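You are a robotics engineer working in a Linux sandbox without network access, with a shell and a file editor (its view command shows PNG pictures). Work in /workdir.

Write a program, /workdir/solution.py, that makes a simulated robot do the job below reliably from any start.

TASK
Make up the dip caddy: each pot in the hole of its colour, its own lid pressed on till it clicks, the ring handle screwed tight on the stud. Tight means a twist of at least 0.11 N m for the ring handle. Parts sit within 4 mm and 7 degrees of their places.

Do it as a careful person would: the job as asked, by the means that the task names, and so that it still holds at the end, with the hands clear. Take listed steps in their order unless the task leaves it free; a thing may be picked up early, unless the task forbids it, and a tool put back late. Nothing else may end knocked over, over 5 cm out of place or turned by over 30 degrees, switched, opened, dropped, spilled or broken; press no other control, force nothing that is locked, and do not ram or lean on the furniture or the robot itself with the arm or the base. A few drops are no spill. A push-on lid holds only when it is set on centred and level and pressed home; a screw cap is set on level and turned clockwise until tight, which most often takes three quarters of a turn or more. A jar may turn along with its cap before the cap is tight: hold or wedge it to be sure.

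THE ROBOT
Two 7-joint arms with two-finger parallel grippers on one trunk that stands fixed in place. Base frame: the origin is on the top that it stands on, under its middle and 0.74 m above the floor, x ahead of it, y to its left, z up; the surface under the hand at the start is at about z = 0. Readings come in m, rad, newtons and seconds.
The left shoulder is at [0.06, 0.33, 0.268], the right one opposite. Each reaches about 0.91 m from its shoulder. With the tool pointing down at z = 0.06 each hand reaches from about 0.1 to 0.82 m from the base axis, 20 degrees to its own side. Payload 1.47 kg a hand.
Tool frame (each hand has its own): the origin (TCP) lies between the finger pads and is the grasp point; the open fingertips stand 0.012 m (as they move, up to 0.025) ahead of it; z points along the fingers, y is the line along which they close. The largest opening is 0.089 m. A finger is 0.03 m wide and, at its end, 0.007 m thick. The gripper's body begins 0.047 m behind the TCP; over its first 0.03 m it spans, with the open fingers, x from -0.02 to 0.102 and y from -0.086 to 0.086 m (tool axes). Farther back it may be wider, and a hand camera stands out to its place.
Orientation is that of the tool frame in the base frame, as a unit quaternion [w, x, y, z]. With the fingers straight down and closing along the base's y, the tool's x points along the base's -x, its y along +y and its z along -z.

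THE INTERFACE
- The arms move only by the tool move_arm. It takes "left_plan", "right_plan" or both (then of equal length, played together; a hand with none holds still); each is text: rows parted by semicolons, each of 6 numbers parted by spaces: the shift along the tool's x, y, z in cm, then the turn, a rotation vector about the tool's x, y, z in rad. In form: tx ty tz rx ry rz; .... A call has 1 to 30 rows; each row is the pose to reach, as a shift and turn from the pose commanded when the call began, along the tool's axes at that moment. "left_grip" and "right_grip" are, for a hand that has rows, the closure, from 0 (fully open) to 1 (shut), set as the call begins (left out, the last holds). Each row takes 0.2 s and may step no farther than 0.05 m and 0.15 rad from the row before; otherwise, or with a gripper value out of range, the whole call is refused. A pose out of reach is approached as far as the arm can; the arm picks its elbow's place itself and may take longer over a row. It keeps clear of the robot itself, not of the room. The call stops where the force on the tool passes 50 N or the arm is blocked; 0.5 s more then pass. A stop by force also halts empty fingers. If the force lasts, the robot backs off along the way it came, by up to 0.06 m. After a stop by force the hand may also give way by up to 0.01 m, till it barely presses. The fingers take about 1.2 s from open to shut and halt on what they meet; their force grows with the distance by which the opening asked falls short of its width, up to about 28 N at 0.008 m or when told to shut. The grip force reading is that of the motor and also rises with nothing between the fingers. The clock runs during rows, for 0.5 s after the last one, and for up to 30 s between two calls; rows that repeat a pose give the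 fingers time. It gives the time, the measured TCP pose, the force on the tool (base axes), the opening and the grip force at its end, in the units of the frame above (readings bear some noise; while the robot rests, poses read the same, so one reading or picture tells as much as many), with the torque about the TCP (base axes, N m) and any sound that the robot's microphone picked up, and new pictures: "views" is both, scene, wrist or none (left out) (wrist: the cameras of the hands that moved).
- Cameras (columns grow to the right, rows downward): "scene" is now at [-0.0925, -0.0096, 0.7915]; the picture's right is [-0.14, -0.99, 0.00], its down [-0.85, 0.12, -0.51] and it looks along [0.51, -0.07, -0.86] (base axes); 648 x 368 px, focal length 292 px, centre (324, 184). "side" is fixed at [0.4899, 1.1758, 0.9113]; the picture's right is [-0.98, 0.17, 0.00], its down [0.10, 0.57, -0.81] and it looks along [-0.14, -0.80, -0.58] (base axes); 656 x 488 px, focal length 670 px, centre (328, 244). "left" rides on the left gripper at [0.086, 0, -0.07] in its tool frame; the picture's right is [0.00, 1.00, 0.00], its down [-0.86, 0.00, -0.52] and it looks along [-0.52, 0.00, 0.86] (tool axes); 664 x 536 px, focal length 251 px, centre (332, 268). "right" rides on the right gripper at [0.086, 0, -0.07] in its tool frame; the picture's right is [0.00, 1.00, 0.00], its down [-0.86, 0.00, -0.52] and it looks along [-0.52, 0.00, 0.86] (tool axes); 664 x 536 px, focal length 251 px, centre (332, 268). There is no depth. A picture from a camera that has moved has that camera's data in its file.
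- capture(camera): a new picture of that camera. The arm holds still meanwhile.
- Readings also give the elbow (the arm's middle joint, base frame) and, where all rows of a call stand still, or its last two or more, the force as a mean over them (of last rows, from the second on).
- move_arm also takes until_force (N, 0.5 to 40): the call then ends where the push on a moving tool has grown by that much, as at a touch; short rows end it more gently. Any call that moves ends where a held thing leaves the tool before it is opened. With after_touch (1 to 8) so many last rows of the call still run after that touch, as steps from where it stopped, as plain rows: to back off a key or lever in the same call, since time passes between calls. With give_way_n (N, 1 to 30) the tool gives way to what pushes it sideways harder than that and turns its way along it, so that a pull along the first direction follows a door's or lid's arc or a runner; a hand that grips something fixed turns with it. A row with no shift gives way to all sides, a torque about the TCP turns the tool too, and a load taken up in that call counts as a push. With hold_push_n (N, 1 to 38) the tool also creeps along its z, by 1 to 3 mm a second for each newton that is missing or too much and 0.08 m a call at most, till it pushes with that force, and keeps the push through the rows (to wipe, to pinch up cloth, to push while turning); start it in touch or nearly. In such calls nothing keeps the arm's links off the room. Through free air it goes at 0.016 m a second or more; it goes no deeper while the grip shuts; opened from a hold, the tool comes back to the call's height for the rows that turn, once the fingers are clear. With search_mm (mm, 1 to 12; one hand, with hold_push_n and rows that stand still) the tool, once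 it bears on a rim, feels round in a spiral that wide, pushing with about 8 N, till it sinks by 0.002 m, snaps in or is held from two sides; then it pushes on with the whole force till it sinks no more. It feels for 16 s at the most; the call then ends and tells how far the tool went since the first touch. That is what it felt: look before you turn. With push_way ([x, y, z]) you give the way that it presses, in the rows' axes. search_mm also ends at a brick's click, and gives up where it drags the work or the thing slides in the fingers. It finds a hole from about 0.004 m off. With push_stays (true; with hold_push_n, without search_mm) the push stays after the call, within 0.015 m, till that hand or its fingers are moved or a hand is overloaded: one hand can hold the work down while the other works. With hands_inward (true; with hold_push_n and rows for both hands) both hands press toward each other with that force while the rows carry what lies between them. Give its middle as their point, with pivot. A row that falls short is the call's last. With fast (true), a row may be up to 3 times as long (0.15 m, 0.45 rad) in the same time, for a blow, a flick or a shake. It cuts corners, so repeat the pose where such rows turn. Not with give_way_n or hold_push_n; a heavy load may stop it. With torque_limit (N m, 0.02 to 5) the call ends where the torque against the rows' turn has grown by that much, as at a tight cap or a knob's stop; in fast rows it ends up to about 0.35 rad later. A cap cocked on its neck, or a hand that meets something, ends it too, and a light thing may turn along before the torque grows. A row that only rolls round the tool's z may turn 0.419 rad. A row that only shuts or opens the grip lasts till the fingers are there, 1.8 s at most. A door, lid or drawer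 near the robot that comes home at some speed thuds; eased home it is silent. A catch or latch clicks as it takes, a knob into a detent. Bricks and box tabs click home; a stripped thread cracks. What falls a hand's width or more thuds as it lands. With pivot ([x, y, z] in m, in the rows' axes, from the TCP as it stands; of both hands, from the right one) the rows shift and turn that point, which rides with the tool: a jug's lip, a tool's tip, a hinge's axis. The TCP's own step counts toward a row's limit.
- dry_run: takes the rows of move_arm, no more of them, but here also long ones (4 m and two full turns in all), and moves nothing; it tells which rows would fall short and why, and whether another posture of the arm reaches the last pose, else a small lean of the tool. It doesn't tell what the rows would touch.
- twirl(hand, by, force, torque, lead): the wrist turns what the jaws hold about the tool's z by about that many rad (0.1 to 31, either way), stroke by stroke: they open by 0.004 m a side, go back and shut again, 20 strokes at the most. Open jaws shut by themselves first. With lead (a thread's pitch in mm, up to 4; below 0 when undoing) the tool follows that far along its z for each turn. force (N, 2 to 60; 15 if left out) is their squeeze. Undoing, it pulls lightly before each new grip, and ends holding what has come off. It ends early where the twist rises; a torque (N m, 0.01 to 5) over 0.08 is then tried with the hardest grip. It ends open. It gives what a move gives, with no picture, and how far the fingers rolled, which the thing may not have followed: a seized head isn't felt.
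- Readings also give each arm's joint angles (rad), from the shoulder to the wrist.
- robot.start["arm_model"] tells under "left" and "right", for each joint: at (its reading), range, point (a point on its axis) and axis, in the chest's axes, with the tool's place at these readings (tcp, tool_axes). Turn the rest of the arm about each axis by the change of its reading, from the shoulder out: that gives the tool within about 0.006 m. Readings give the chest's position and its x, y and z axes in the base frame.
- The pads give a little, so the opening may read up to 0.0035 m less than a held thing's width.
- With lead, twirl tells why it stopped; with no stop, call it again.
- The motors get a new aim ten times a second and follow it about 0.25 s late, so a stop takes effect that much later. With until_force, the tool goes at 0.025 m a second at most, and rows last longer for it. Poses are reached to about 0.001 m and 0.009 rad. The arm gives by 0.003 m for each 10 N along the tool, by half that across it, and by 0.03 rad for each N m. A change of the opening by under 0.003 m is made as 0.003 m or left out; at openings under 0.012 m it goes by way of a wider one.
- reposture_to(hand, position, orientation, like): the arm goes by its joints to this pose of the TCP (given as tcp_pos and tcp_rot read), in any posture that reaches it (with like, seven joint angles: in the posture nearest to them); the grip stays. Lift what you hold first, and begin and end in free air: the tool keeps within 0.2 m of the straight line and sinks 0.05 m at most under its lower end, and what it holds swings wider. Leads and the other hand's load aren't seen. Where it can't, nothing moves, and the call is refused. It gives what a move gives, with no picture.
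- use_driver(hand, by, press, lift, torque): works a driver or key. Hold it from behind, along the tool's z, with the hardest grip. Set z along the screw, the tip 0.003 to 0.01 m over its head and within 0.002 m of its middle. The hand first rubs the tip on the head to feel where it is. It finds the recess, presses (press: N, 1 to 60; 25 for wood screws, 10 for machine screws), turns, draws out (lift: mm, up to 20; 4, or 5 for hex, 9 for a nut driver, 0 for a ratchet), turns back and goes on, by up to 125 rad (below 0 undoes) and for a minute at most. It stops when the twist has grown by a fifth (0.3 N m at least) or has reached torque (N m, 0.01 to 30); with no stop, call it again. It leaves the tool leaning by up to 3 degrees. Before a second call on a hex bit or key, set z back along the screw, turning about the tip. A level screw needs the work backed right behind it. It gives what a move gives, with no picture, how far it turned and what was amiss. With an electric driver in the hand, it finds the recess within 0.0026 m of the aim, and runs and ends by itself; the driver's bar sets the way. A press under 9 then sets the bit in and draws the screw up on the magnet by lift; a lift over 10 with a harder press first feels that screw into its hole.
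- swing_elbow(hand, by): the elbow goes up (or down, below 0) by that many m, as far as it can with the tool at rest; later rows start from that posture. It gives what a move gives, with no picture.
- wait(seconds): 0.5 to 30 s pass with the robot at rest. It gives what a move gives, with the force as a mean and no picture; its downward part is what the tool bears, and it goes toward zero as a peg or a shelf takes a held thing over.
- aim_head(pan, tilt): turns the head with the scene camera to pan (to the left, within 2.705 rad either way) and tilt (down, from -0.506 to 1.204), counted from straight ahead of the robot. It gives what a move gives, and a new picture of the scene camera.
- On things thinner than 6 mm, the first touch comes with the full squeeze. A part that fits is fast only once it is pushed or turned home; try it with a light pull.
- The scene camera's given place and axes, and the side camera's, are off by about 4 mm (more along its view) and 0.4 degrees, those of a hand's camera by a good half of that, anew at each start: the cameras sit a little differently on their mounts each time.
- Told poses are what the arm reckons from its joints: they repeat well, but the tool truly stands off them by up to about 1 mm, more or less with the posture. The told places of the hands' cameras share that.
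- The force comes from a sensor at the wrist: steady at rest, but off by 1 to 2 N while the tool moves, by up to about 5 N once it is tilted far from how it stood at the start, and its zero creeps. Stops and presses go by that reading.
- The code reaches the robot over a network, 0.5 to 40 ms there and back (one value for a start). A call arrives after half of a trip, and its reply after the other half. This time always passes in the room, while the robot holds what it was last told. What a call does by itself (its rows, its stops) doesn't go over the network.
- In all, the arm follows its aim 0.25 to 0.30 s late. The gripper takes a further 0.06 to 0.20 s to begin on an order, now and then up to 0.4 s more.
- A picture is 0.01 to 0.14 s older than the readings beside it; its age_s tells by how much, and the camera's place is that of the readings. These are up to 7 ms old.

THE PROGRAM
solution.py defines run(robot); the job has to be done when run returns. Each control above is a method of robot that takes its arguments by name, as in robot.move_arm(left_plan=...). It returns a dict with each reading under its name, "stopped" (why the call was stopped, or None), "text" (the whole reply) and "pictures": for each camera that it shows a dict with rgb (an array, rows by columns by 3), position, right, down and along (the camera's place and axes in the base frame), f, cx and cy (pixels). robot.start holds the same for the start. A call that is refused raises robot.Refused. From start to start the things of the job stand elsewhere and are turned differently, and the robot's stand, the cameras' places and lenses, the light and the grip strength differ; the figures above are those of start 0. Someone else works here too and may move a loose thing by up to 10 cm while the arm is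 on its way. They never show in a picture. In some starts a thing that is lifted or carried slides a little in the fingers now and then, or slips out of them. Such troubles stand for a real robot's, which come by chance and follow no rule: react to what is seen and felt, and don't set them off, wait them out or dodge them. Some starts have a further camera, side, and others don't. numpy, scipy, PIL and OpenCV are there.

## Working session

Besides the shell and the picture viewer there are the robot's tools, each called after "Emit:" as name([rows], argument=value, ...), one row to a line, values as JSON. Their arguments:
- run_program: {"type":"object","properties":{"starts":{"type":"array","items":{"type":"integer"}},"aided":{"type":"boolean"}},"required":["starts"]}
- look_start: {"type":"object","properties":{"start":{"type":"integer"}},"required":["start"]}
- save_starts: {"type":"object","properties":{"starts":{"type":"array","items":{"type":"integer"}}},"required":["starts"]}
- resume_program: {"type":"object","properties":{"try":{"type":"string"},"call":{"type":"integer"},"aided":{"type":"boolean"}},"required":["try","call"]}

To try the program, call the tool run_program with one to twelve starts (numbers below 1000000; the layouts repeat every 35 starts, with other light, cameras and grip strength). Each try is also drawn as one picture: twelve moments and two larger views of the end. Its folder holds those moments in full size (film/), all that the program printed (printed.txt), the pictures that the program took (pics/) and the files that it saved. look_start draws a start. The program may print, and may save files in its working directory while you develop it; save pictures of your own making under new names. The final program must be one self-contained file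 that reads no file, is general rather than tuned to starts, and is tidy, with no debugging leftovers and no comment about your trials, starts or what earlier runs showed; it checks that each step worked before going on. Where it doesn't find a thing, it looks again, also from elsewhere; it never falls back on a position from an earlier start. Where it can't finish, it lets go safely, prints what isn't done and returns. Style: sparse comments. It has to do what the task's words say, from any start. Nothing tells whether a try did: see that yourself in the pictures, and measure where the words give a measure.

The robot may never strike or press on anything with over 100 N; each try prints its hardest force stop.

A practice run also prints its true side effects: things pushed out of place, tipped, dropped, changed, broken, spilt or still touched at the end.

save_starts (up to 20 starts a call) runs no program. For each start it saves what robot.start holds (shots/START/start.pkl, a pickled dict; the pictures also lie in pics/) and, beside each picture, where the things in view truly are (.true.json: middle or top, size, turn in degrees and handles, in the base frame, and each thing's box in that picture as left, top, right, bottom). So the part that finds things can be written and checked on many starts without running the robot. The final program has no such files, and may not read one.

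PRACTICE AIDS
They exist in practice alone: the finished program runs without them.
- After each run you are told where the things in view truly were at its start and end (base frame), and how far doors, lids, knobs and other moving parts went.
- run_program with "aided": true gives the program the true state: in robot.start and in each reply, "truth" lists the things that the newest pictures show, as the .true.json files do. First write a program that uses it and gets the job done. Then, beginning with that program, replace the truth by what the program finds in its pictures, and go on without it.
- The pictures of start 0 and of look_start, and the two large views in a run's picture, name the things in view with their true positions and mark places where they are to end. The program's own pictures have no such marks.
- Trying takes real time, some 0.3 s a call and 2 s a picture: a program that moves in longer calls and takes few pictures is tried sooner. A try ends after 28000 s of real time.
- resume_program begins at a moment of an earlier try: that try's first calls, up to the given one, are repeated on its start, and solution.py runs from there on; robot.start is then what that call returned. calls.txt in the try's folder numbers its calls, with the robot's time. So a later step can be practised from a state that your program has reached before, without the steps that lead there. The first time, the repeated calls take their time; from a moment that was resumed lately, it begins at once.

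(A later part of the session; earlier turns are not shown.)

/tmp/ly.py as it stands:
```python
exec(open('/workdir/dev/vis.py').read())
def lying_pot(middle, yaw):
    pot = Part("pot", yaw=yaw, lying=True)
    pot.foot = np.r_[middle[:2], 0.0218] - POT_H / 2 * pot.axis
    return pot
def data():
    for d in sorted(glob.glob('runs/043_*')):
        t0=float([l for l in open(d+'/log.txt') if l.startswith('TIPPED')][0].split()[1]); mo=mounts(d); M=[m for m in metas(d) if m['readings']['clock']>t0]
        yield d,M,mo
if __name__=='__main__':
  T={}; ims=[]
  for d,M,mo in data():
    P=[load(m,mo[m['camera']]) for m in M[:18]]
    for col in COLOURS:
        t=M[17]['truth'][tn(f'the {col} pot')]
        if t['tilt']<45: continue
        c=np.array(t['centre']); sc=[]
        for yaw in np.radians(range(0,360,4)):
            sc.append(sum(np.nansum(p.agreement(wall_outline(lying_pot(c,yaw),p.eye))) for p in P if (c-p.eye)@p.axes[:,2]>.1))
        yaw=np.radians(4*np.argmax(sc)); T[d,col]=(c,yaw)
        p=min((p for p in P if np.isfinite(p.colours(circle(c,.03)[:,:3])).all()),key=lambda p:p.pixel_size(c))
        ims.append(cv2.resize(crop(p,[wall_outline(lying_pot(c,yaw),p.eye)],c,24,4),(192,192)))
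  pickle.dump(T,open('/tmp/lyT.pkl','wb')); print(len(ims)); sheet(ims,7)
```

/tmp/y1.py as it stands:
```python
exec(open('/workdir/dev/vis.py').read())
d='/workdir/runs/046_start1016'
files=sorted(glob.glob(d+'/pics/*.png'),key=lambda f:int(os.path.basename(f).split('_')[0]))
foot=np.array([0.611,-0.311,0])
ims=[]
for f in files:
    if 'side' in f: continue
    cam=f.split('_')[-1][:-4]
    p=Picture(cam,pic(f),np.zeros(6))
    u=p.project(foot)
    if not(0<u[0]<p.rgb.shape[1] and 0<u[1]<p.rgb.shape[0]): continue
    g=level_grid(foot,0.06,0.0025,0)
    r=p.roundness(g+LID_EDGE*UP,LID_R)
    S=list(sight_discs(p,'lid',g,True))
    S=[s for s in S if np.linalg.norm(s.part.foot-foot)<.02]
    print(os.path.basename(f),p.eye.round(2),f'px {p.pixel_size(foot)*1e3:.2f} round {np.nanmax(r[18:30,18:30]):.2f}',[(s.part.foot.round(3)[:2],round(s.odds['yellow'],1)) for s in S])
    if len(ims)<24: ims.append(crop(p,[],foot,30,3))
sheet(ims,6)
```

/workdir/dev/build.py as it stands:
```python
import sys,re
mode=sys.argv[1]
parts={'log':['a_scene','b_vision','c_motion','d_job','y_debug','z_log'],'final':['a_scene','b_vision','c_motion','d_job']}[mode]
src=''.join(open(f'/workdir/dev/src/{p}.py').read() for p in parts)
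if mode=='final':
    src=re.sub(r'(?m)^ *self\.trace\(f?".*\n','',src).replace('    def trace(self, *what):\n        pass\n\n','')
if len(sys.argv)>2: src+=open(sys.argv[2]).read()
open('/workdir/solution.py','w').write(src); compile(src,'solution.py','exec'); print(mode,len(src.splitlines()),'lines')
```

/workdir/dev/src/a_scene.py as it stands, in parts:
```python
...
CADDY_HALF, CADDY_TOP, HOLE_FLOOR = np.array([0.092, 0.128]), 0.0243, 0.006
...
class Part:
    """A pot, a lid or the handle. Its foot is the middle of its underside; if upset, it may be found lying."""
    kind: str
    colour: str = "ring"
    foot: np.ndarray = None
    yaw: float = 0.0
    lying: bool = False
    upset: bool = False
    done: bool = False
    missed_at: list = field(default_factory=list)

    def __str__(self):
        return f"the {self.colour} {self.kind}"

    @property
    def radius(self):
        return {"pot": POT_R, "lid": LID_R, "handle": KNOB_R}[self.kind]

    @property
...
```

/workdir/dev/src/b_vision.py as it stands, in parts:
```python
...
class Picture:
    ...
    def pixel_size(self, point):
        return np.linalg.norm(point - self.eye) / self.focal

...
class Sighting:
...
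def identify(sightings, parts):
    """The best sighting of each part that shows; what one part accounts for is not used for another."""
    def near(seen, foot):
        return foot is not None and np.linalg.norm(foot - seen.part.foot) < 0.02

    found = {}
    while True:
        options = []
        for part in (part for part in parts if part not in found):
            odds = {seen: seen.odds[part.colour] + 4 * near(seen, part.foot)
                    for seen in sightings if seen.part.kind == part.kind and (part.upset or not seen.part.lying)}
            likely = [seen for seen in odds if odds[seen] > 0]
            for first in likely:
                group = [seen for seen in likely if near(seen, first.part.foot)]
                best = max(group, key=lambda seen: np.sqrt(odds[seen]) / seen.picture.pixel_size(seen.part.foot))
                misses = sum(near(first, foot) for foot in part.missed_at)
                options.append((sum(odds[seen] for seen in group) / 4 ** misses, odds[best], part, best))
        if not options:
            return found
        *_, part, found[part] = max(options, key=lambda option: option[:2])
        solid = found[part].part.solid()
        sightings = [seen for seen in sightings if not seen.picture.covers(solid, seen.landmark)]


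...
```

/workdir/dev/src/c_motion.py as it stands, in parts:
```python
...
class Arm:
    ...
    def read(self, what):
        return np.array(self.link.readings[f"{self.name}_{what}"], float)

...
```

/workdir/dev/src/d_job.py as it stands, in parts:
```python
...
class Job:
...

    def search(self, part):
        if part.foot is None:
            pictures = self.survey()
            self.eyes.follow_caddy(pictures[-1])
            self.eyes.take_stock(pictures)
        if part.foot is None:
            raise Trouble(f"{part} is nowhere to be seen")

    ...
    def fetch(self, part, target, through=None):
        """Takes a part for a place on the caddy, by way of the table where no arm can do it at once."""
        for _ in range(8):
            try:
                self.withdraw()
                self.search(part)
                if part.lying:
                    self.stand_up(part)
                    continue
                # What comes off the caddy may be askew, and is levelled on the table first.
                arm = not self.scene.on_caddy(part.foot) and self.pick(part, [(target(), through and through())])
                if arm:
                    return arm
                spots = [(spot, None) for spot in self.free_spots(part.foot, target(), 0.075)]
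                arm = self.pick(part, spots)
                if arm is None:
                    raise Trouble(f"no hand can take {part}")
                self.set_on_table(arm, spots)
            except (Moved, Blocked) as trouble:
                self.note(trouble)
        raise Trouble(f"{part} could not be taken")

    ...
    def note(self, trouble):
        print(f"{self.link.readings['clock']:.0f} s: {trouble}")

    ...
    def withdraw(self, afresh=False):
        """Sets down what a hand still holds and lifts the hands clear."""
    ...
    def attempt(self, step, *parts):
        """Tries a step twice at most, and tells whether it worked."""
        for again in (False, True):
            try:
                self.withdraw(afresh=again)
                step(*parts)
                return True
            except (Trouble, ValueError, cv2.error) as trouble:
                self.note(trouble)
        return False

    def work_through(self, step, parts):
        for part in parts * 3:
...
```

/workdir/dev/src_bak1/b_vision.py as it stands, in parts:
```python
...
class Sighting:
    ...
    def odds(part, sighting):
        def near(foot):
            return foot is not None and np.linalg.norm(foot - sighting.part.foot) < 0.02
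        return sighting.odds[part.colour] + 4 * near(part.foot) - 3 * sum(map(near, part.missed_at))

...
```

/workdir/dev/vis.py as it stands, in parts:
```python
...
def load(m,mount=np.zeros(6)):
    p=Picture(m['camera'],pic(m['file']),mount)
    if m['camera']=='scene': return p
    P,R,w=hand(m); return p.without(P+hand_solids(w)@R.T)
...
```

```bash
cd /workdir && cat > /tmp/k6.py <<'E'
import pickle,numpy as np
np.set_printoptions(suppress=True,linewidth=160)
O=pickle.load(open('/tmp/s0.pkl','rb'))+pickle.load(open('/tmp/s1.pkl','rb'))
for k in('pot','lid'):
  for c in 'brown green orange red'.split():
    for lo,hi in((0,1.0),(1,1.3),(1.3,9)):
        v=np.array([max([l[2][c] for l in o['left'] if l[0]==k and l[4] and lo<l[3]*1e3<hi]+[-30]) for o in O])
        print(k,c,lo,hi,np.sort(v)[[33,-8,-3,-1]].round(1))
E
python3 /tmp/k6.py
```

```text
pot brown 0 1.0 [-6.  -4.7 -4.  -3.3]
pot brown 1 1.3 [-6.8 -4.3 -3.6 -2. ]
pot brown 1.3 9 [0.4 1.9 2.7 3. ]
pot green 0 1.0 [-12.9 -11.6 -10.8 -10.4]
pot green 1 1.3 [-14.7 -12.2 -10.8  -8.6]
pot green 1.3 9 [-8.2 -4.9 -4.4 -4.1]
pot orange 0 1.0 [-30.  -30.  -28.2 -28.1]
pot orange 1 1.3 [-30.  -30.  -29.2 -24.6]
pot orange 1.3 9 [-27.4 -22.6 -21.6 -21. ]
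pot red 0 1.0 [-23.2 -21.9 -20.8 -19.6]
pot red 1 1.3 [-26.  -22.7 -21.3 -16.7]
pot red 1.3 9 [-19.1 -15.1 -14.1 -13.6]
lid brown 0 1.0 [-9.1 -7.6 -6.9 -5.5]
lid brown 1 1.3 [-30.  -30.   -5.8  -4. ]
lid brown 1.3 9 [-7.8 -5.8 -4.9 -4.6]
lid green 0 1.0 [-15.9 -14.  -12.8 -12.3]
lid green 1 1.3 [-30.  -30.  -13.6 -11.1]
lid green 1.3 9 [-15.6 -14.4 -14.3 -12.5]
lid orange 0 1.0 [-30.  -30.  -27.4 -25.6]
lid orange 1 1.3 [-30.  -30.  -30.  -24.8]
lid orange 1.3 9 [-30.  -30.  -30.  -29.3]
lid red 0 1.0 [-29.2 -26.5 -24.1 -22.5]
lid red 1 1.3 [-30.  -30.  -26.6 -21.1]
lid red 1.3 9 [-28.3 -26.5 -25.5 -25.4]
```

```bash
cd /workdir && python3 - <<'E'
def sub(p,pairs):
    s=open(p).read()
    for old,new in pairs:
        assert s.count(old)==1,old
        s=s.replace(old,new)
    open(p,'w').write(s)
sub('dev/src/a_scene.py',[("""    done: bool = False
""","""    done: bool = False
    failures: int = 0
""")])
sub('dev/src/b_vision.py',[("""            likely = [seen for seen in odds if odds[seen] > 0]
            for first in likely:
                group = [seen for seen in likely if near(seen, first.part.foot)]
                best = max(group, key=lambda seen: np.sqrt(odds[seen]) / seen.picture.pixel_size(seen.part.foot))
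                misses = sum(near(first, foot) for foot in part.missed_at)
                options.append((sum(odds[seen] for seen in group) / 4 ** misses, odds[best], part, best))
""","""            # On the table, a part that could not be had so far is also taken on weaker evidence.
            leeway = min(2 * part.failures, 6)
            weights = {seen: np.logaddexp(0, odds[seen]) for seen in odds
                       if odds[seen] > -leeway * (seen.part.lying or seen.part.foot[2] < HOLE_FLOOR / 2)}
            for first in weights:
                group = [seen for seen in weights if near(seen, first.part.foot)]
                best = max(group, key=lambda seen: np.sqrt(weights[seen]) / seen.picture.pixel_size(seen.part.foot))
                misses = sum(near(first, foot) for foot in part.missed_at)
                options.append((sum(weights[seen] for seen in group) / 4 ** misses, odds[best], part, best))
""")])
sub('dev/src/d_job.py',[("""    def search(self, part):
        if part.foot is None:
""","""    def search(self, part, anew=False):
        if part.foot is None or anew:
"""),
("""        for _ in range(8):
            try:
                self.withdraw()
""","""        if part.failures > 1:
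            part.missed_at.append(part.foot)
            self.search(part, anew=True)
        for _ in range(8):
            try:
                self.withdraw()
"""),
("""            except (Trouble, ValueError, cv2.error) as trouble:
                self.note(trouble)
""","""            except (Trouble, ValueError, cv2.error) as trouble:
                self.note(trouble)
                for part in parts:
                    part.failures += 1
""")])
E
cat /tmp/ly6.py; cat /tmp/g3.py
```

```text
exec(open('/tmp/ly.py').read().split("if __name__")[0])
T=pickle.load(open('/tmp/lyT.pkl','rb')); t0=time.time()
def eyes_for(d,m):
    sc=Scene(); sc.caddy=tpose(m)
    l=[l for l in open(d+'/log.txt') if l.startswith('STOCK')][0]; sc.leaflet=np.array(l.split('leaflet [')[1].split(']')[0].split(),float)
    return Eyes(None,sc)
def err(d,m,pot):
    if pot.foot is None: return 'MISSING'
    c=np.array(m['truth'][tn(pot)]['centre']); e=np.linalg.norm((pot.foot+.02*pot.axis-c)[:2])*1e3
    ly=m['truth'][tn(pot)]['tilt']>45
    if ly!=pot.lying: return f'WRONG{"-up" if ly else "-lying"} {e:.0f}'
    return f'{e:.1f}/{np.degrees(wrap(pot.yaw-T[d,pot.colour][1])):.0f}' if ly else f'up {e:.1f}'
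for k,(d,M,mo) in enumerate(data()):
    if k%2!=int(sys.argv[1]): continue
    ends=[i for i,m in enumerate(M) if m['camera']=='scene']
    for a,b in ((0,ends[0]+1),(ends[0]+1,ends[1]+1)):
        e=eyes_for(d,M[0])
        for q in e.scene.pots.values(): q.upset=True
        e.take_stock([load(m,mo[m['camera']]) for m in M[a:b]])
        print(d,'survey',[(q.colour,err(d,M[b-1],q)) for q in e.scene.pots.values()],'lids missing',[q.colour for q in e.scene.parts[6:] if q.foot is None])
    out=[]
    for m in M[ends[1]+1:]:
        pot=e.scene.pots[m['part'].split()[1]]; keep=[dict(vars(q),missed_at=[]) for q in e.scene.parts]
        e.find(pot,load(m,mo[m['camera']])); out.append(pot.colour[0]+' '+err(d,m,pot))
        for q,v in zip(e.scene.parts,keep): vars(q).update(v)
    print('    close',out)
print(time.time()-t0)
exec(open('/workdir/dev/vis.py').read())
import glob
def scene_of(m):
    sc=Scene(); pose=tpose(m); sc.caddy=pose
    for p in sc.parts:
        if tn(p) in m['truth']:
            p.foot=tfoot(m,str(p))
            if p.kind=='handle':
                t=m['truth']['ring handle']; p.lying=t['tilt']>45; p.yaw=np.radians(t['yaw']-90)
            p.done=bool(sc.on_caddy(p.foot)) and str(p)!=m['part']
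    return sc
n=bad=0; tops=[]
for d in sorted(glob.glob("runs/036_*"))[:4]:
    mt=mounts(d)
    for m in metas(d):
        if m['tag']!='aim' or m['camera']=='scene' or m['held'] or 'pot' not in m['part']: continue
        p=load(m,mt[m['camera']]); sc=scene_of(m); E=Eyes(None,sc); part=next(q for q in sc.parts if str(q)==m['part']); f=part.foot.copy()
        S=E.sightings(p); tops+=[max(s.odds.values()) for s in S if s.part.kind=='pot' and s.part.foot[2]>.02]
        found=identify(S,sc.parts); n+=1
        if part not in found or np.linalg.norm(found[part].part.foot-f)>.003: bad+=1; print(d,m['readings']['clock'],part,part in found and found[part].part.foot-f)
        for q,s in found.items():
            if q.kind=='pot' and s.part.foot[2]>.02: print('top',d,m['readings']['clock'],q,round(s.odds[q.colour],1))
print(n,bad,np.sort(tops)[-10:].round(1))
```

```bash
cd /workdir && export OMP_NUM_THREADS=1; (python3 /tmp/ly6.py 0 > /tmp/o0 & python3 /tmp/ly6.py 1 > /tmp/o1; wait); cat /tmp/o0 /tmp/o1 | cut -c1-260; python3 /tmp/g3.py; sed -i 's/for f in files:/for f in files[:30]:/' /tmp/y1.py; python3 /tmp/y1.py
```

```text
runs/043_start136 survey [('white', '20.2/114'), ('red', '2.4/-2'), ('green', '3.1/2'), ('orange', 'up 0.8'), ('brown', '1.0/2'), ('yellow', '1.5/0')] lids missing []
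runs/043_start136 survey [('white', '2.2/-5'), ('red', '2.5/-1'), ('green', '2.8/-2'), ('orange', 'up 0.8'), ('brown', '0.5/-3'), ('yellow', '1.3/3')] lids missing []
    close ['w 0.4/-2', 'w 1.4/-5', 'w 0.6/-4', 'r 0.8/0', 'r 0.9/1', 'r 0.3/0', 'g 1.2/1', 'g 1.4/1', 'g 2.3/-2', 'o up 0.8', 'o up 0.8', 'o up 0.8', 'b 0.7/1', 'b 2.3/1', 'b 2.1/5', 'y 1.3/1', 'y 0.4/1', 'y 0.3/-1']
runs/043_start140 survey [('white', '0.6/1'), ('red', '0.8/1'), ('green', '2.0/0'), ('orange', '1.1/-1'), ('brown', '1.3/-0'), ('yellow', '1.4/2')] lids missing []
runs/043_start140 survey [('white', '0.5/2'), ('red', '1.5/1'), ('green', '2.1/0'), ('orange', '5.8/-1'), ('brown', '1.2/-2'), ('yellow', '1.2/1')] lids missing []
    close ['w 0.9/1', 'w 0.9/2', 'w 0.6/3', 'r 0.8/1', 'r 1.0/3', 'r 1.2/1', 'g 2.8/1', 'g 1.1/1', 'g 6.8/4', 'o 4.5/-3', 'o 1.7/1', 'o 6.7/2', 'b 0.5/-0', 'b 0.6/-2', 'b 0.3/-1', 'y 0.8/5', 'y 1.4/1', 'y 0.4/1']
runs/043_start144 survey [('white', '0.6/-2'), ('red', 'up 1.7'), ('green', '2.4/-6'), ('orange', '0.6/-0'), ('brown', '10.8/2'), ('yellow', '1.8/-3')] lids missing []
runs/043_start144 survey [('white', '0.4/-1'), ('red', 'up 1.7'), ('green', '2.3/-5'), ('orange', '2.0/-1'), ('brown', '2.4/-1'), ('yellow', '1.4/0')] lids missing ['orange']
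    close ['w 0.7/-2', 'w 0.6/-2', 'w 0.6/-1', 'r up 0.9', 'r up 1.1', 'r up 1.1', 'g 1.1/-4', 'g 1.5/-4', 'g 0.9/-4', 'o 0.8/0', 'o 1.0/0', 'o 0.1/0', 'b 1.3/0', 'b 0.4/-3', 'b 0.3/-0', 'y 1.7/0', 'y 0.1/0', 'y 0.6/-0']
241.07805562019348
runs/043_start138 survey [('white', '1.6/-1'), ('red', '1.0/0'), ('green', '2.3/6'), ('orange', '2.6/2'), ('brown', '0.8/2'), ('yellow', '1.0/-4')] lids missing []
runs/043_start138 survey [('white', '1.1/3'), ('red', '1.2/1'), ('green', '0.5/1'), ('orange', '0.6/2'), ('brown', '0.4/2'), ('yellow', '1.7/-1')] lids missing []
    close ['w 3.7/5', 'w 1.7/1', 'w 0.9/-0', 'r 2.1/4', 'r 1.4/-0', 'r 1.7/1', 'g 0.8/0', 'g 2.8/5', 'g 0.8/4', 'o 1.3/1', 'o 4.4/1', 'o 1.0/0', 'b 3.0/2', 'b 1.5/4', 'b 1.5/1', 'y 0.5/-4', 'y 0.6/-2', 'y 1.1/0']
runs/043_start143 survey [('white', 'up 1.2'), ('red', '0.3/1'), ('green', '1.1/5'), ('orange', '1.3/-0'), ('brown', '3.0/3'), ('yellow', '2.0/-4')] lids missing []
runs/043_start143 survey [('white', 'up 0.7'), ('red', '1.7/-1'), ('green', '1.5/3'), ('orange', '0.8/3'), ('brown', '1.0/-1'), ('yellow', '1.1/0')] lids missing []
    close ['w up 0.8', 'w up 0.3', 'w WRONG-lying 169', 'r 0.7/1', 'r 0.8/0', 'r 1.0/0', 'g 0.8/4', 'g 1.5/4', 'g 1.0/1', 'o 0.5/-0', 'o 0.2/0', 'o 0.4/-0', 'b 0.2/-1', 'b 1.8/2', 'b 0.8/0', 'y 0.9/-1', 'y 0.9/-1', 'y 0.4/-3']
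runs/043_start147 survey [('white', '13.6/-0'), ('red', '2.1/-2'), ('green', '2.0/2'), ('orange', 'up 1.5'), ('brown', '2.7/-1'), ('yellow', '1.3/-1')] lids missing []
runs/043_start147 survey [('white', '4.0/0'), ('red', '1.7/5'), ('green', '2.9/7'), ('orange', 'up 2.8'), ('brown', '2.6/2'), ('yellow', '3.9/1')] lids missing []
    close ['w 0.6/1', 'w 0.8/1', 'w 2.1/2', 'r 2.8/1', 'r 0.3/2', 'r 3.3/2', 'g 1.2/7', 'g 0.6/3', 'g 0.4/5', 'o up 0.6', 'o up 0.3', 'o up 1.2', 'b 1.0/2', 'b 1.6/1', 'b 0.0/1', 'y 2.4/1', 'y 0.9/-1', 'y 2.7/-3']
238.61039280891418
24 0 [-2.6 -2.4 -2.1 -2.  -1.9 -0.5 -0.3  0.6  0.6  1.3]
000_scene.png [-0.1  -0.02  0.79] px 3.90 round 0.34 []
000_left.png [0.28 0.13 0.4 ] px 2.69 round 0.19 []
000_right.png [ 0.28 -0.15  0.39] px 2.14 round 0.79 [(array([ 0.609, -0.312]), np.float64(1.1))]
026_right.png [ 0.27 -0.06  0.45] px 2.45 round 0.81 [(array([ 0.607, -0.31 ]), np.float64(2.1))]
029_right.png [ 0.4  -0.33  0.45] px 1.97 round 0.75 [(array([ 0.606, -0.311]), np.float64(0.6))]
032_right.png [ 0.27 -0.6   0.45] px 2.51 round 0.81 [(array([ 0.609, -0.312]), np.float64(2.7))]
036_right.png [-0.02 -0.66  0.45] px 3.38 round 0.75 [(array([ 0.607, -0.318]), np.float64(-0.5))]
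039_scene.png [-0.1   0.    0.78] px 3.92 round 0.75 [(array([ 0.604, -0.31 ]), np.float64(2.8))]
040_scene.png [-0.1   0.    0.78] px 3.92 round 0.76 [(array([ 0.604, -0.31 ]), np.float64(3.2))]
045_right.png [ 0.32 -0.09  0.22] px 1.70 round 0.81 [(array([ 0.608, -0.312]), np.float64(1.3))]
061_left.png [ 0.31 -0.15  0.22] px 1.62 round 0.81 [(array([ 0.607, -0.311]), np.float64(5.7))]
```

```bash
cd /workdir && python3 dev/build.py log
```

```text
log 1918 lines
```

Emit:
run_program(starts=[1016,2000,2001,2002,2003,2004,2005,2006,2007,2008,2009,2010], aided=true)

```text
start 1016: the program ran to its end; ended at 755 s after 476 calls; force stops 0; side effects: none; picture: runs/051_start1016/film.png
truly, at the start (base frame, m): black dip caddy middle [0.351, -0.124, 0.019], turned 93.0 degrees; garlic dip pot middle [0.296, 0.17, 0.02], turned 9.0 degrees; hot dip pot middle [0.319, 0.08, 0.02], turned -108.0 degrees; herb dip pot middle [0.454, 0.282, 0.02], turned 64.0 degrees; almond dip pot middle [0.174, 0.281, 0.02], turned -70.0 degrees; gravy dip pot middle [0.176, 0.156, 0.02], turned -133.0 degrees; mustard dip pot middle [0.398, 0.191, 0.02], turned -125.0 degrees; white dip lid middle [0.409, -0.401, 0.005], turned 126.0 degrees; red dip lid middle [0.202, -0.328, 0.005], turned -58.0 degrees; green dip lid middle [0.141, 0.031, 0.005], turned 147.0 degrees; orange dip lid middle [0.465, -0.559, 0.005], turned 179.0 degrees; brown dip lid middle [0.152, -0.142, 0.005], turned -44.0 degrees; yellow dip lid middle [0.611, -0.311, 0.005], turned -31.0 degrees; ring handle middle [0.322, -0.501, 0.01], turned 177.0 degrees; leaflet middle [0.58, -0.002, 0.133], turned -95.0 degrees
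truly, at the end (base frame, m): black dip caddy middle [0.35, -0.124, 0.019], turned 93.0 degrees; garlic dip pot middle [0.313, -0.206, 0.026], turned -31.0 degrees; hot dip pot middle [0.305, -0.125, 0.026], turned -106.0 degrees; herb dip pot middle [0.303, -0.046, 0.026], turned 4.0 degrees; almond dip pot middle [0.399, -0.199, 0.026], turned -70.0 degrees; gravy dip pot middle [0.395, -0.119, 0.026], turned -175.0 degrees; mustard dip pot middle [0.388, -0.041, 0.026], turned -165.0 degrees; white dip lid middle [0.313, -0.206, 0.044], turned 165.0 degrees; red dip lid middle [0.305, -0.125, 0.044], turned 3.0 degrees; green dip lid middle [0.303, -0.046, 0.044], turned 147.0 degrees; orange dip lid middle [0.399, -0.199, 0.044], turned -141.0 degrees; brown dip lid middle [0.395, -0.119, 0.044], turned -64.0 degrees; yellow dip lid middle [0.388, -0.041, 0.044], turned 89.0 degrees; ring handle middle [0.35, -0.124, 0.088], turned -86.0 degrees
The caddy is made up.

start 2000: the program ran to its end; ended at 646 s after 409 calls; force stops 0; side effects: none; picture: runs/051_start2000/film.png
truly, at the start (base frame, m): black dip caddy middle [0.236, 0.059, 0.019], turned -178.0 degrees; garlic dip pot middle [0.137, 0.219, 0.02], turned 42.0 degrees; hot dip pot middle [0.268, 0.229, 0.02], turned 66.0 degrees; herb dip pot middle [0.392, 0.381, 0.02], turned 53.0 degrees; almond dip pot middle [0.543, 0.296, 0.02], turned 146.0 degrees; gravy dip pot middle [0.408, 0.274, 0.02], turned -120.0 degrees; mustard dip pot middle [0.37, 0.198, 0.02], turned -95.0 degrees; white dip lid middle [0.416, -0.101, 0.005], turned 176.0 degrees; red dip lid middle [0.299, -0.232, 0.005], turned -117.0 degrees; green dip lid middle [0.221, -0.124, 0.005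], turned 6.0 degrees; orange dip lid middle [0.556, -0.357, 0.005], turned -140.0 degrees; brown dip lid middle [0.325, -0.125, 0.005], turned -27.0 degrees; yellow dip lid middle [0.188, -0.271, 0.005], turned 152.0 degrees; ring handle middle [0.448, -0.268, 0.01], turned -128.0 degrees; leaflet middle [0.569, 0.004, 0.133], turned -90.0 degrees
truly, at the end (base frame, m): black dip caddy middle [0.235, 0.059, 0.019], turned -178.0 degrees; garlic dip pot middle [0.316, 0.018, 0.026], turned 42.0 degrees; herb dip pot middle [0.155, 0.012, 0.026], turned -27.0 degrees; mustard dip pot middle [0.154, 0.101, 0.026], turned -115.0 degrees; white dip lid middle [0.316, 0.018, 0.044], turned -86.0 degrees; red dip lid middle [0.236, 0.014, 0.044], turned -77.0 degrees; green dip lid middle [0.155, 0.012, 0.044], turned 4.0 degrees; orange dip lid middle [0.315, 0.104, 0.044], turned -81.0 degrees; brown dip lid middle [0.233, 0.104, 0.044], turned -27.0 degrees; yellow dip lid middle [0.154, 0.101, 0.044], turned 171.0 degrees; ring handle middle [0.235, 0.059, 0.088], turned 2.0 degrees
The caddy is made up.

start 2001: the program ran to its end; ended at 717 s after 453 calls; force stops 0; side effects: none; picture: runs/051_start2001/film.png
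truly, at the start (base frame, m): black dip caddy middle [0.246, -0.151, 0.019], turned 179.0 degrees; garlic dip pot middle [0.544, 0.081, 0.02], turned 101.0 degrees; hot dip pot middle [0.214, -0.007, 0.02], turned 98.0 degrees; herb dip pot middle [0.231, 0.099, 0.02], turned -105.0 degrees; almond dip pot middle [0.101, 0.032, 0.02], turned 145.0 degrees; gravy dip pot middle [0.383, 0.064, 0.02], turned 10.0 degrees; mustard dip pot middle [0.461, 0.206, 0.02], turned -155.0 degrees; white dip lid middle [0.344, -0.321, 0.005], turned 139.0 degrees; red dip lid middle [0.329, -0.422, 0.005], turned 31.0 degrees; green dip lid middle [0.227, -0.322, 0.005], turned 14.0 degrees; orange dip lid middle [0.495, -0.517, 0.005], turned -47.0 degrees; brown dip lid middle [0.133, -0.436, 0.005], turned -34.0 degrees; yellow dip lid middle [0.335, -0.549, 0.005], turned 64.0 degrees; ring handle middle [0.461, -0.657, 0.01], turned 41.0 degrees; leaflet middle [0.603, -0.211, 0.133], turned -90.0 degrees
truly, at the end (base frame, m): black dip caddy middle [0.246, -0.15, 0.019], turned 179.0 degrees; garlic dip pot middle [0.324, -0.198, 0.026], turned -19.0 degrees; hot dip pot middle [0.245, -0.195, 0.026], turned 79.0 degrees; herb dip pot middle [0.166, -0.191, 0.026], turned -125.0 degrees; almond dip pot middle [0.326, -0.11, 0.026], turned 86.0 degrees; gravy dip pot middle [0.248, -0.106, 0.026], turned -10.0 degrees; mustard dip pot middle [0.167, -0.103, 0.026], turned 145.0 degrees; white dip lid middle [0.324, -0.198, 0.044], turned 159.0 degrees; red dip lid middle [0.245, -0.195, 0.044], turned 94.0 degrees; green dip lid middle [0.166, -0.191, 0.044], turned 54.0 degrees; orange dip lid middle [0.326, -0.11, 0.044], turned 13.0 degrees; brown dip lid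 middle [0.248, -0.106, 0.044], turned 66.0 degrees; yellow dip lid middle [0.167, -0.103, 0.044], turned 164.0 degrees; ring handle middle [0.246, -0.15, 0.088], turned -1.0 degrees
The caddy is made up.

start 2002: the program ran to its end; ended at 662 s after 419 calls; force stops 0; side effects: none; picture: runs/051_start2002/film.png
truly, at the start (base frame, m): black dip caddy middle [0.177, 0.009, 0.019], turned -98.0 degrees; garlic dip pot middle [0.431, 0.39, 0.02], turned -179.0 degrees; hot dip pot middle [0.094, 0.214, 0.02], turned 91.0 degrees; herb dip pot middle [0.191, 0.387, 0.02], turned 14.0 degrees; almond dip pot middle [0.295, 0.334, 0.02], turned -10.0 degrees; gravy dip pot middle [0.344, 0.109, 0.02], turned 10.0 degrees; mustard dip pot middle [0.423, 0.252, 0.02], turned -45.0 degrees; white dip lid middle [0.353, -0.178, 0.005], turned 108.0 degrees; red dip lid middle [0.326, -0.47, 0.005], turned 54.0 degrees; green dip lid middle [0.037, -0.204, 0.005], turned -32.0 degrees; orange dip lid middle [0.178, -0.249, 0.005], turned 15.0 degrees; brown dip lid middle [0.396, -0.022, 0.005], turned 162.0 degrees; yellow dip lid middle [0.401, -0.258, 0.005], turned 94.0 degrees; ring handle middle [0.6, -0.239, 0.01], turned 63.0 degrees; leaflet middle [0.591, 0.054, 0.133], turned -87.0 degrees
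truly, at the end (base frame, m): black dip caddy middle [0.177, 0.009, 0.019], turned -98.0 degrees; garlic dip pot middle [0.232, 0.081, 0.026], turned 121.0 degrees; herb dip pot middle [0.209, -0.078, 0.026], turned -86.0 degrees; almond dip pot middle [0.146, 0.093, 0.026], turned -90.0 degrees; mustard dip pot middle [0.122, -0.064, 0.026], turned -128.0 degrees; white dip lid middle [0.232, 0.081, 0.044], turned 107.0 degrees; red dip lid middle [0.222, 0.003, 0.044], turned 113.0 degrees; green dip lid middle [0.209, -0.078, 0.044], turned -72.0 degrees; orange dip lid middle [0.146, 0.093, 0.044], turned 36.0 degrees; brown dip lid middle [0.133, 0.015, 0.044], turned 162.0 degrees; yellow dip lid middle [0.122, -0.064, 0.044], turned 174.0 degrees; ring handle middle [0.177, 0.009, 0.088], turned -98.0 degrees
The caddy is made up.

start 2003: the program ran to its end; ended at 632 s after 400 calls; force stops 0; side effects: none; picture: runs/051_start2003/film.png
truly, at the start (base frame, m): black dip caddy middle [0.29, 0.15, 0.019], turned -90.0 degrees; garlic dip pot middle [0.266, 0.478, 0.02], turned 9.0 degrees; hot dip pot middle [0.066, 0.137, 0.02], turned -61.0 degrees; herb dip pot middle [0.399, 0.427, 0.02], turned -87.0 degrees; almond dip pot middle [0.287, 0.387, 0.02], turned -36.0 degrees; gravy dip pot middle [0.433, 0.242, 0.02], turned 149.0 degrees; mustard dip pot middle [0.502, 0.465, 0.02], turned -69.0 degrees; white dip lid middle [0.103, -0.032, 0.005], turned -130.0 degrees; red dip lid middle [0.197, -0.183, 0.005], turned 11.0 degrees; green dip lid middle [0.301, -0.053, 0.005], turned -117.0 degrees; orange dip lid middle [0.401, -0.093, 0.005], turned -91.0 degrees; brown dip lid middle [0.407, -0.288, 0.005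], turned 118.0 degrees; yellow dip lid middle [0.451, -0.187, 0.005], turned 130.0 degrees; ring handle middle [0.435, 0.023, 0.01], turned 151.0 degrees; leaflet middle [0.593, 0.189, 0.133], turned -92.0 degrees
truly, at the end (base frame, m): black dip caddy middle [0.29, 0.15, 0.019], turned -90.0 degrees; garlic dip pot middle [0.334, 0.229, 0.026], turned -48.0 degrees; hot dip pot middle [0.335, 0.149, 0.026], turned -21.0 degrees; herb dip pot middle [0.335, 0.07, 0.026], turned -147.0 degrees; almond dip pot middle [0.246, 0.231, 0.026], turned -76.0 degrees; gravy dip pot middle [0.245, 0.151, 0.026], turned 109.0 degrees; mustard dip pot middle [0.246, 0.07, 0.026], turned -134.0 degrees; white dip lid middle [0.334, 0.229, 0.044], turned -90.0 degrees; red dip lid middle [0.335, 0.149, 0.044], turned 51.0 degrees; green dip lid middle [0.335, 0.07, 0.044], turned -117.0 degrees; orange dip lid middle [0.246, 0.231, 0.044], turned -71.0 degrees; brown dip lid middle [0.245, 0.151, 0.044], turned 158.0 degrees; yellow dip lid middle [0.246, 0.07, 0.044], turned 169.0 degrees; ring handle middle [0.29, 0.15, 0.088], turned 90.0 degrees
The caddy is made up.

start 2004: the program ran to its end; ended at 686 s after 463 calls; force stops 0; side effects: none; picture: runs/051_start2004/film.png
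truly, at the start (base frame, m): black dip caddy middle [0.334, -0.137, 0.019], turned -107.0 degrees; garlic dip pot middle [0.302, 0.179, 0.02], turned -69.0 degrees; hot dip pot middle [0.226, 0.072, 0.02], turned 26.0 degrees; herb dip pot middle [0.38, 0.066, 0.02], turned -12.0 degrees; almond dip pot middle [0.119, 0.048, 0.02], turned 9.0 degrees; gravy dip pot middle [0.146, -0.126, 0.02], turned -148.0 degrees; mustard dip pot middle [0.493, 0.19, 0.02], turned -179.0 degrees; white dip lid middle [0.502, -0.403, 0.005], turned -100.0 degrees; red dip lid middle [0.392, -0.352, 0.005], turned -21.0 degrees; green dip lid middle [0.257, -0.541, 0.005], turned 167.0 degrees; orange dip lid middle [0.381, -0.545, 0.005], turned -133.0 degrees; brown dip lid middle [0.112, -0.232, 0.005], turned -15.0 degrees; yellow dip lid middle [0.145, -0.557, 0.005], turned 88.0 degrees; ring handle middle [0.129, -0.461, 0.01], turned -83.0 degrees; leaflet middle [0.586, -0.14, 0.133], turned -88.0 degrees
truly, at the end (base frame, m): black dip caddy middle [0.333, -0.137, 0.019], turned -107.0 degrees; garlic dip pot middle [0.398, -0.075, 0.026], turned -90.0 degrees; hot dip pot middle [0.377, -0.15, 0.026], turned 25.0 degrees; herb dip pot middle [0.352, -0.227, 0.026], turned -32.0 degrees; gravy dip pot middle [0.291, -0.123, 0.026], turned 172.0 degrees; mustard dip pot middle [0.267, -0.199, 0.026], turned 121.0 degrees; white dip lid middle [0.398, -0.075, 0.044], turned 59.0 degrees; red dip lid middle [0.377, -0.15, 0.044], turned -1.0 degrees; green dip lid middle [0.352, -0.227, 0.044], turned -113.0 degrees; orange dip lid middle [0.316, -0.047, 0.044], turned -53.0 degrees; brown dip lid middle [0.291, -0.123, 0.044], turned -35.0 degrees; yellow dip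 lid middle [0.267, -0.199, 0.044], turned -172.0 degrees; ring handle middle [0.333, -0.137, 0.088], turned -108.0 degrees
The caddy is made up.

start 2005: the program ran to its end; ended at 689 s after 439 calls; force stops 0; side effects: none; picture: runs/051_start2005/film.png
truly, at the start (base frame, m): black dip caddy middle [0.261, -0.01, 0.019], turned -91.0 degrees; garlic dip pot middle [0.311, 0.191, 0.02], turned 164.0 degrees; hot dip pot middle [0.415, 0.027, 0.02], turned 26.0 degrees; herb dip pot middle [0.204, 0.313, 0.02], turned 167.0 degrees; almond dip pot middle [0.552, 0.252, 0.02], turned 27.0 degrees; gravy dip pot middle [0.395, 0.171, 0.02], turned 30.0 degrees; mustard dip pot middle [0.314, 0.384, 0.02], turned -43.0 degrees; white dip lid middle [0.521, -0.329, 0.005], turned 15.0 degrees; red dip lid middle [0.315, -0.463, 0.005], turned 94.0 degrees; green dip lid middle [0.071, -0.186, 0.005], turned 81.0 degrees; orange dip lid middle [0.425, -0.31, 0.005], turned -88.0 degrees; brown dip lid middle [0.189, -0.195, 0.005], turned -90.0 degrees; yellow dip lid middle [0.403, -0.134, 0.005], turned 0.0 degrees; ring handle middle [0.27, -0.306, 0.01], turned 75.0 degrees; leaflet middle [0.58, -0.028, 0.133], turned -89.0 degrees
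truly, at the end (base frame, m): black dip caddy middle [0.261, -0.01, 0.019], turned -91.0 degrees; garlic dip pot middle [0.306, 0.068, 0.026], turned 120.0 degrees; hot dip pot middle [0.306, -0.012, 0.026], turned 27.0 degrees; herb dip pot middle [0.305, -0.09, 0.026], turned 107.0 degrees; almond dip pot middle [0.217, 0.07, 0.026], turned -113.0 degrees; gravy dip pot middle [0.216, -0.009, 0.026], turned 10.0 degrees; mustard dip pot middle [0.216, -0.088, 0.026], turned -123.0 degrees; white dip lid middle [0.306, 0.068, 0.044], turned 135.0 degrees; red dip lid middle [0.306, -0.012, 0.044], turned 174.0 degrees; green dip lid middle [0.305, -0.09, 0.044], turned 41.0 degrees; orange dip lid middle [0.217, 0.07, 0.044], turned -29.0 degrees; brown dip lid middle [0.216, -0.009, 0.044], turned -49.0 degrees; yellow dip lid middle [0.216, -0.088, 0.044], turned -20.0 degrees; ring handle middle [0.261, -0.01, 0.088], turned -91.0 degrees
The caddy is made up.

start 2006: the program ran to its end; ended at 655 s after 457 calls; force stops 0; side effects: none; picture: runs/051_start2006/film.png
truly, at the start (base frame, m): black dip caddy middle [0.29, -0.05, 0.019], turned -90.0 degrees; garlic dip pot middle [0.226, 0.131, 0.02], turned 177.0 degrees; hot dip pot middle [0.108, 0.183, 0.02], turned 23.0 degrees; herb dip pot middle [0.234, 0.25, 0.02], turned -82.0 degrees; almond dip pot middle [0.357, 0.148, 0.02], turned 9.0 degrees; gravy dip pot middle [0.2, 0.339, 0.02], turned -75.0 degrees; mustard dip pot middle [0.439, -0.102, 0.02], turned -146.0 degrees; white dip lid middle [0.324, -0.269, 0.005], turned 89.0 degrees; red dip lid middle [0.489, -0.394, 0.005], turned -71.0 degrees; green dip lid middle [0.125, 0.085, 0.005], turned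 -179.0 degrees; orange dip lid middle [0.191, -0.395, 0.005], turned -151.0 degrees; brown dip lid middle [0.445, -0.285, 0.005], turned 8.0 degrees; yellow dip lid middle [0.128, -0.191, 0.005], turned 169.0 degrees; ring handle middle [0.372, -0.498, 0.01], turned -87.0 degrees; leaflet middle [0.599, -0.066, 0.133], turned -91.0 degrees
truly, at the end (base frame, m): black dip caddy middle [0.29, -0.051, 0.019], turned -90.0 degrees; garlic dip pot middle [0.334, 0.029, 0.026], turned 177.0 degrees; hot dip pot middle [0.333, -0.052, 0.026], turned 64.0 degrees; herb dip pot middle [0.333, -0.131, 0.026], turned -121.0 degrees; almond dip pot middle [0.246, 0.028, 0.026], turned -14.0 degrees; gravy dip pot middle [0.245, -0.052, 0.026], turned -135.0 degrees; mustard dip pot middle [0.245, -0.132, 0.026], turned -167.0 degrees; white dip lid middle [0.334, 0.029, 0.044], turned 130.0 degrees; red dip lid middle [0.333, -0.052, 0.044], turned -10.0 degrees; green dip lid middle [0.333, -0.131, 0.044], turned 161.0 degrees; orange dip lid middle [0.246, 0.028, 0.044], turned -51.0 degrees; brown dip lid middle [0.245, -0.052, 0.044], turned 87.0 degrees; yellow dip lid middle [0.245, -0.132, 0.044], turned 149.0 degrees; ring handle middle [0.29, -0.051, 0.088], turned -90.0 degrees
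The caddy is made up.

start 2007: the program ran to its end; ended at 797 s after 487 calls; force stops 0; side effects: none; picture: runs/051_start2007/film.png
truly, at the start (base frame, m): black dip caddy middle [0.29, -0.05, 0.019], turned -90.0 degrees; garlic dip pot middle [0.152, 0.098, 0.02], turned -72.0 degrees; hot dip pot middle [0.374, 0.212, 0.02], turned -37.0 degrees; herb dip pot middle [0.395, 0.312, 0.02], turned 92.0 degrees; almond dip pot middle [0.428, 0.011, 0.02], turned -102.0 degrees; gravy dip pot middle [0.142, 0.184, 0.02], turned 97.0 degrees; mustard dip pot middle [0.346, 0.13, 0.02], turned -99.0 degrees; white dip lid middle [0.277, -0.244, 0.005], turned -44.0 degrees; red dip lid middle [0.374, -0.386, 0.005], turned -125.0 degrees; green dip lid middle [0.176, -0.37, 0.005], turned -32.0 degrees; orange dip lid middle [0.09, -0.059, 0.005], turned -3.0 degrees; brown dip lid middle [0.17, -0.493, 0.005], turned -127.0 degrees; yellow dip lid middle [0.426, -0.287, 0.005], turned -78.0 degrees; ring handle middle [0.549, -0.505, 0.01], turned 170.0 degrees; leaflet middle [0.579, -0.05, 0.133], turned -90.0 degrees
truly, at the end (base frame, m): black dip caddy middle [0.29, -0.05, 0.019], turned -90.0 degrees; garlic dip pot middle [0.335, 0.029, 0.026], turned -52.0 degrees; hot dip pot middle [0.336, -0.05, 0.026], turned -78.0 degrees; herb dip pot middle [0.334, -0.129, 0.026], turned 33.0 degrees; almond dip pot middle [0.248, 0.029, 0.026], turned -22.0 degrees; gravy dip pot middle [0.245, -0.051, 0.026], turned 68.0 degrees; mustard dip pot middle [0.245, -0.129, 0.026], turned -121.0 degrees; white dip lid middle [0.335, 0.029, 0.044], turned -4.0 degrees; red dip lid middle [0.336, -0.05, 0.044], turned -65.0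 degrees; green dip lid middle [0.334, -0.129, 0.044], turned 28.0 degrees; orange dip lid middle [0.248, 0.029, 0.044], turned -4.0 degrees; brown dip lid middle [0.245, -0.051, 0.044], turned -26.0 degrees; yellow dip lid middle [0.245, -0.129, 0.044], turned -18.0 degrees; ring handle middle [0.29, -0.05, 0.088], turned 90.0 degrees
The caddy is made up.

start 2008: the program ran to its end; ended at 634 s after 451 calls; force stops 0; side effects: none; picture: runs/051_start2008/film.png
truly, at the start (base frame, m): black dip caddy middle [0.318, 0.005, 0.019], turned -8.0 degrees; garlic dip pot middle [0.269, 0.317, 0.02], turned -68.0 degrees; hot dip pot middle [0.026, 0.227, 0.02], turned -40.0 degrees; herb dip pot middle [0.437, 0.292, 0.02], turned 166.0 degrees; almond dip pot middle [0.115, -0.107, 0.02], turned -26.0 degrees; gravy dip pot middle [0.157, 0.164, 0.02], turned -91.0 degrees; mustard dip pot middle [0.331, 0.208, 0.02], turned -166.0 degrees; white dip lid middle [0.418, -0.268, 0.005], turned 150.0 degrees; red dip lid middle [0.357, -0.387, 0.005], turned -49.0 degrees; green dip lid middle [0.187, -0.298, 0.005], turned 87.0 degrees; orange dip lid middle [0.086, -0.202, 0.005], turned -15.0 degrees; brown dip lid middle [0.232, -0.179, 0.005], turned -171.0 degrees; yellow dip lid middle [0.273, -0.331, 0.005], turned -93.0 degrees; ring handle middle [0.436, -0.522, 0.01], turned -113.0 degrees; leaflet middle [0.593, -0.043, 0.133], turned -88.0 degrees
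truly, at the end (base frame, m): black dip caddy middle [0.317, 0.005, 0.019], turned -8.0 degrees; garlic dip pot middle [0.243, 0.058, 0.026], turned -129.0 degrees; hot dip pot middle [0.324, 0.049, 0.026], turned 20.0 degrees; herb dip pot middle [0.402, 0.037, 0.026], turned 126.0 degrees; almond dip pot middle [0.233, -0.027, 0.026], turned -6.0 degrees; gravy dip pot middle [0.312, -0.04, 0.026], turned -14.0 degrees; mustard dip pot middle [0.39, -0.051, 0.026], turned 174.0 degrees; white dip lid middle [0.243, 0.058, 0.044], turned -150.0 degrees; red dip lid middle [0.324, 0.049, 0.044], turned 11.0 degrees; green dip lid middle [0.402, 0.037, 0.044], turned 107.0 degrees; orange dip lid middle [0.233, -0.027, 0.044], turned -35.0 degrees; brown dip lid middle [0.312, -0.04, 0.044], turned -171.0 degrees; yellow dip lid middle [0.39, -0.051, 0.044], turned -53.0 degrees; ring handle middle [0.317, 0.005, 0.088], turned 172.0 degrees
The caddy is made up.

start 2009: the program ran to its end; ended at 631 s after 406 calls; force stops 0; side effects: none; picture: runs/051_start2009/film.png
truly, at the start (base frame, m): black dip caddy middle [0.286, 0.047, 0.019], turned -91.0 degrees; garlic dip pot middle [0.31, 0.295, 0.02], turned 12.0 degrees; hot dip pot middle [0.334, 0.221, 0.02], turned 14.0 degrees; herb dip pot middle [0.21, 0.249, 0.02], turned -133.0 degrees; almond dip pot middle [0.417, 0.41, 0.02], turned -133.0 degrees; gravy dip pot middle [0.236, 0.415, 0.02], turned 158.0 degrees; mustard dip pot middle [0.428, 0.243, 0.02], turned 137.0 degrees; white dip lid middle [0.406, -0.211, 0.005], turned -94.0 degrees; red dip lid middle [0.267, -0.354, 0.005], turned 42.0 degrees; green dip lid middle [0.43, 0.146, 0.005], turned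 -104.0 degrees; orange dip lid middle [0.465, -0.311, 0.005], turned -103.0 degrees; brown dip lid middle [0.401, -0.134, 0.005], turned 80.0 degrees; yellow dip lid middle [0.316, -0.173, 0.005], turned 79.0 degrees; ring handle middle [0.184, -0.215, 0.01], turned 44.0 degrees; leaflet middle [0.581, 0.035, 0.133], turned -89.0 degrees
truly, at the end (base frame, m): black dip caddy middle [0.287, 0.047, 0.019], turned -91.0 degrees; garlic dip pot middle [0.333, 0.126, 0.026], turned -9.0 degrees; hot dip pot middle [0.332, 0.047, 0.026], turned 35.0 degrees; herb dip pot middle [0.328, -0.032, 0.026], turned -153.0 degrees; almond dip pot middle [0.244, 0.127, 0.026], turned 167.0 degrees; gravy dip pot middle [0.241, 0.049, 0.026], turned 78.0 degrees; mustard dip pot middle [0.241, -0.032, 0.026], turned 57.0 degrees; white dip lid middle [0.333, 0.126, 0.044], turned -95.0 degrees; red dip lid middle [0.332, 0.047, 0.044], turned 82.0 degrees; green dip lid middle [0.328, -0.032, 0.044], turned 156.0 degrees; orange dip lid middle [0.244, 0.127, 0.044], turned -43.0 degrees; brown dip lid middle [0.241, 0.049, 0.044], turned 61.0 degrees; yellow dip lid middle [0.241, -0.032, 0.044], turned 99.0 degrees; ring handle middle [0.287, 0.047, 0.088], turned 89.0 degrees
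The caddy is made up.

start 2010: the program ran to its end; ended at 696 s after 512 calls; force stops 0; side effects: none; picture: runs/051_start2010/film.png
truly, at the start (base frame, m): black dip caddy middle [0.251, -0.099, 0.019], turned -4.0 degrees; garlic dip pot middle [0.184, 0.293, 0.02], turned 2.0 degrees; hot dip pot middle [0.336, 0.076, 0.02], turned -107.0 degrees; herb dip pot middle [0.293, 0.155, 0.02], turned -103.0 degrees; almond dip pot middle [0.201, 0.087, 0.02], turned -125.0 degrees; gravy dip pot middle [0.532, 0.212, 0.02], turned -165.0 degrees; mustard dip pot middle [0.453, 0.057, 0.02], turned -83.0 degrees; white dip lid middle [0.277, -0.526, 0.005], turned -177.0 degrees; red dip lid middle [0.4, -0.538, 0.005], turned -71.0 degrees; green dip lid middle [0.144, -0.247, 0.005], turned -9.0 degrees; orange dip lid middle [0.396, -0.377, 0.005], turned -20.0 degrees; brown dip lid middle [0.374, -0.282, 0.005], turned -64.0 degrees; yellow dip lid middle [0.271, -0.35, 0.005], turned 108.0 degrees; ring handle middle [0.57, -0.429, 0.01], turned -165.0 degrees; leaflet middle [0.598, -0.081, 0.133], turned -90.0 degrees
truly, at the end (base frame, m): black dip caddy middle [0.251, -0.099, 0.019], turned -4.0 degrees; garlic dip pot middle [0.175, -0.05, 0.026], turned -58.0 degrees; hot dip pot middle [0.255, -0.054, 0.026], turned -127.0 degrees; almond dip pot middle [0.168, -0.138, 0.026], turned -145.0 degrees; gravy dip pot middle [0.248, -0.145, 0.026], turned 75.0 degrees; mustard dip pot middle [0.326, -0.15, 0.026], turned -83.0 degrees; white dip lid middle [0.175, -0.05, 0.044], turned -57.0 degrees; red dip lid middle [0.255, -0.054, 0.044], turned 9.0 degrees; green dip lid middle [0.335, -0.062, 0.044],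 turned 91.0 degrees; orange dip lid middle [0.168, -0.138, 0.044], turned 60.0 degrees; brown dip lid middle [0.248, -0.145, 0.044], turned -25.0 degrees; yellow dip lid middle [0.326, -0.15, 0.044], turned 148.0 degrees; ring handle middle [0.251, -0.099, 0.088], turned 176.0 degrees
The caddy is made up.
```

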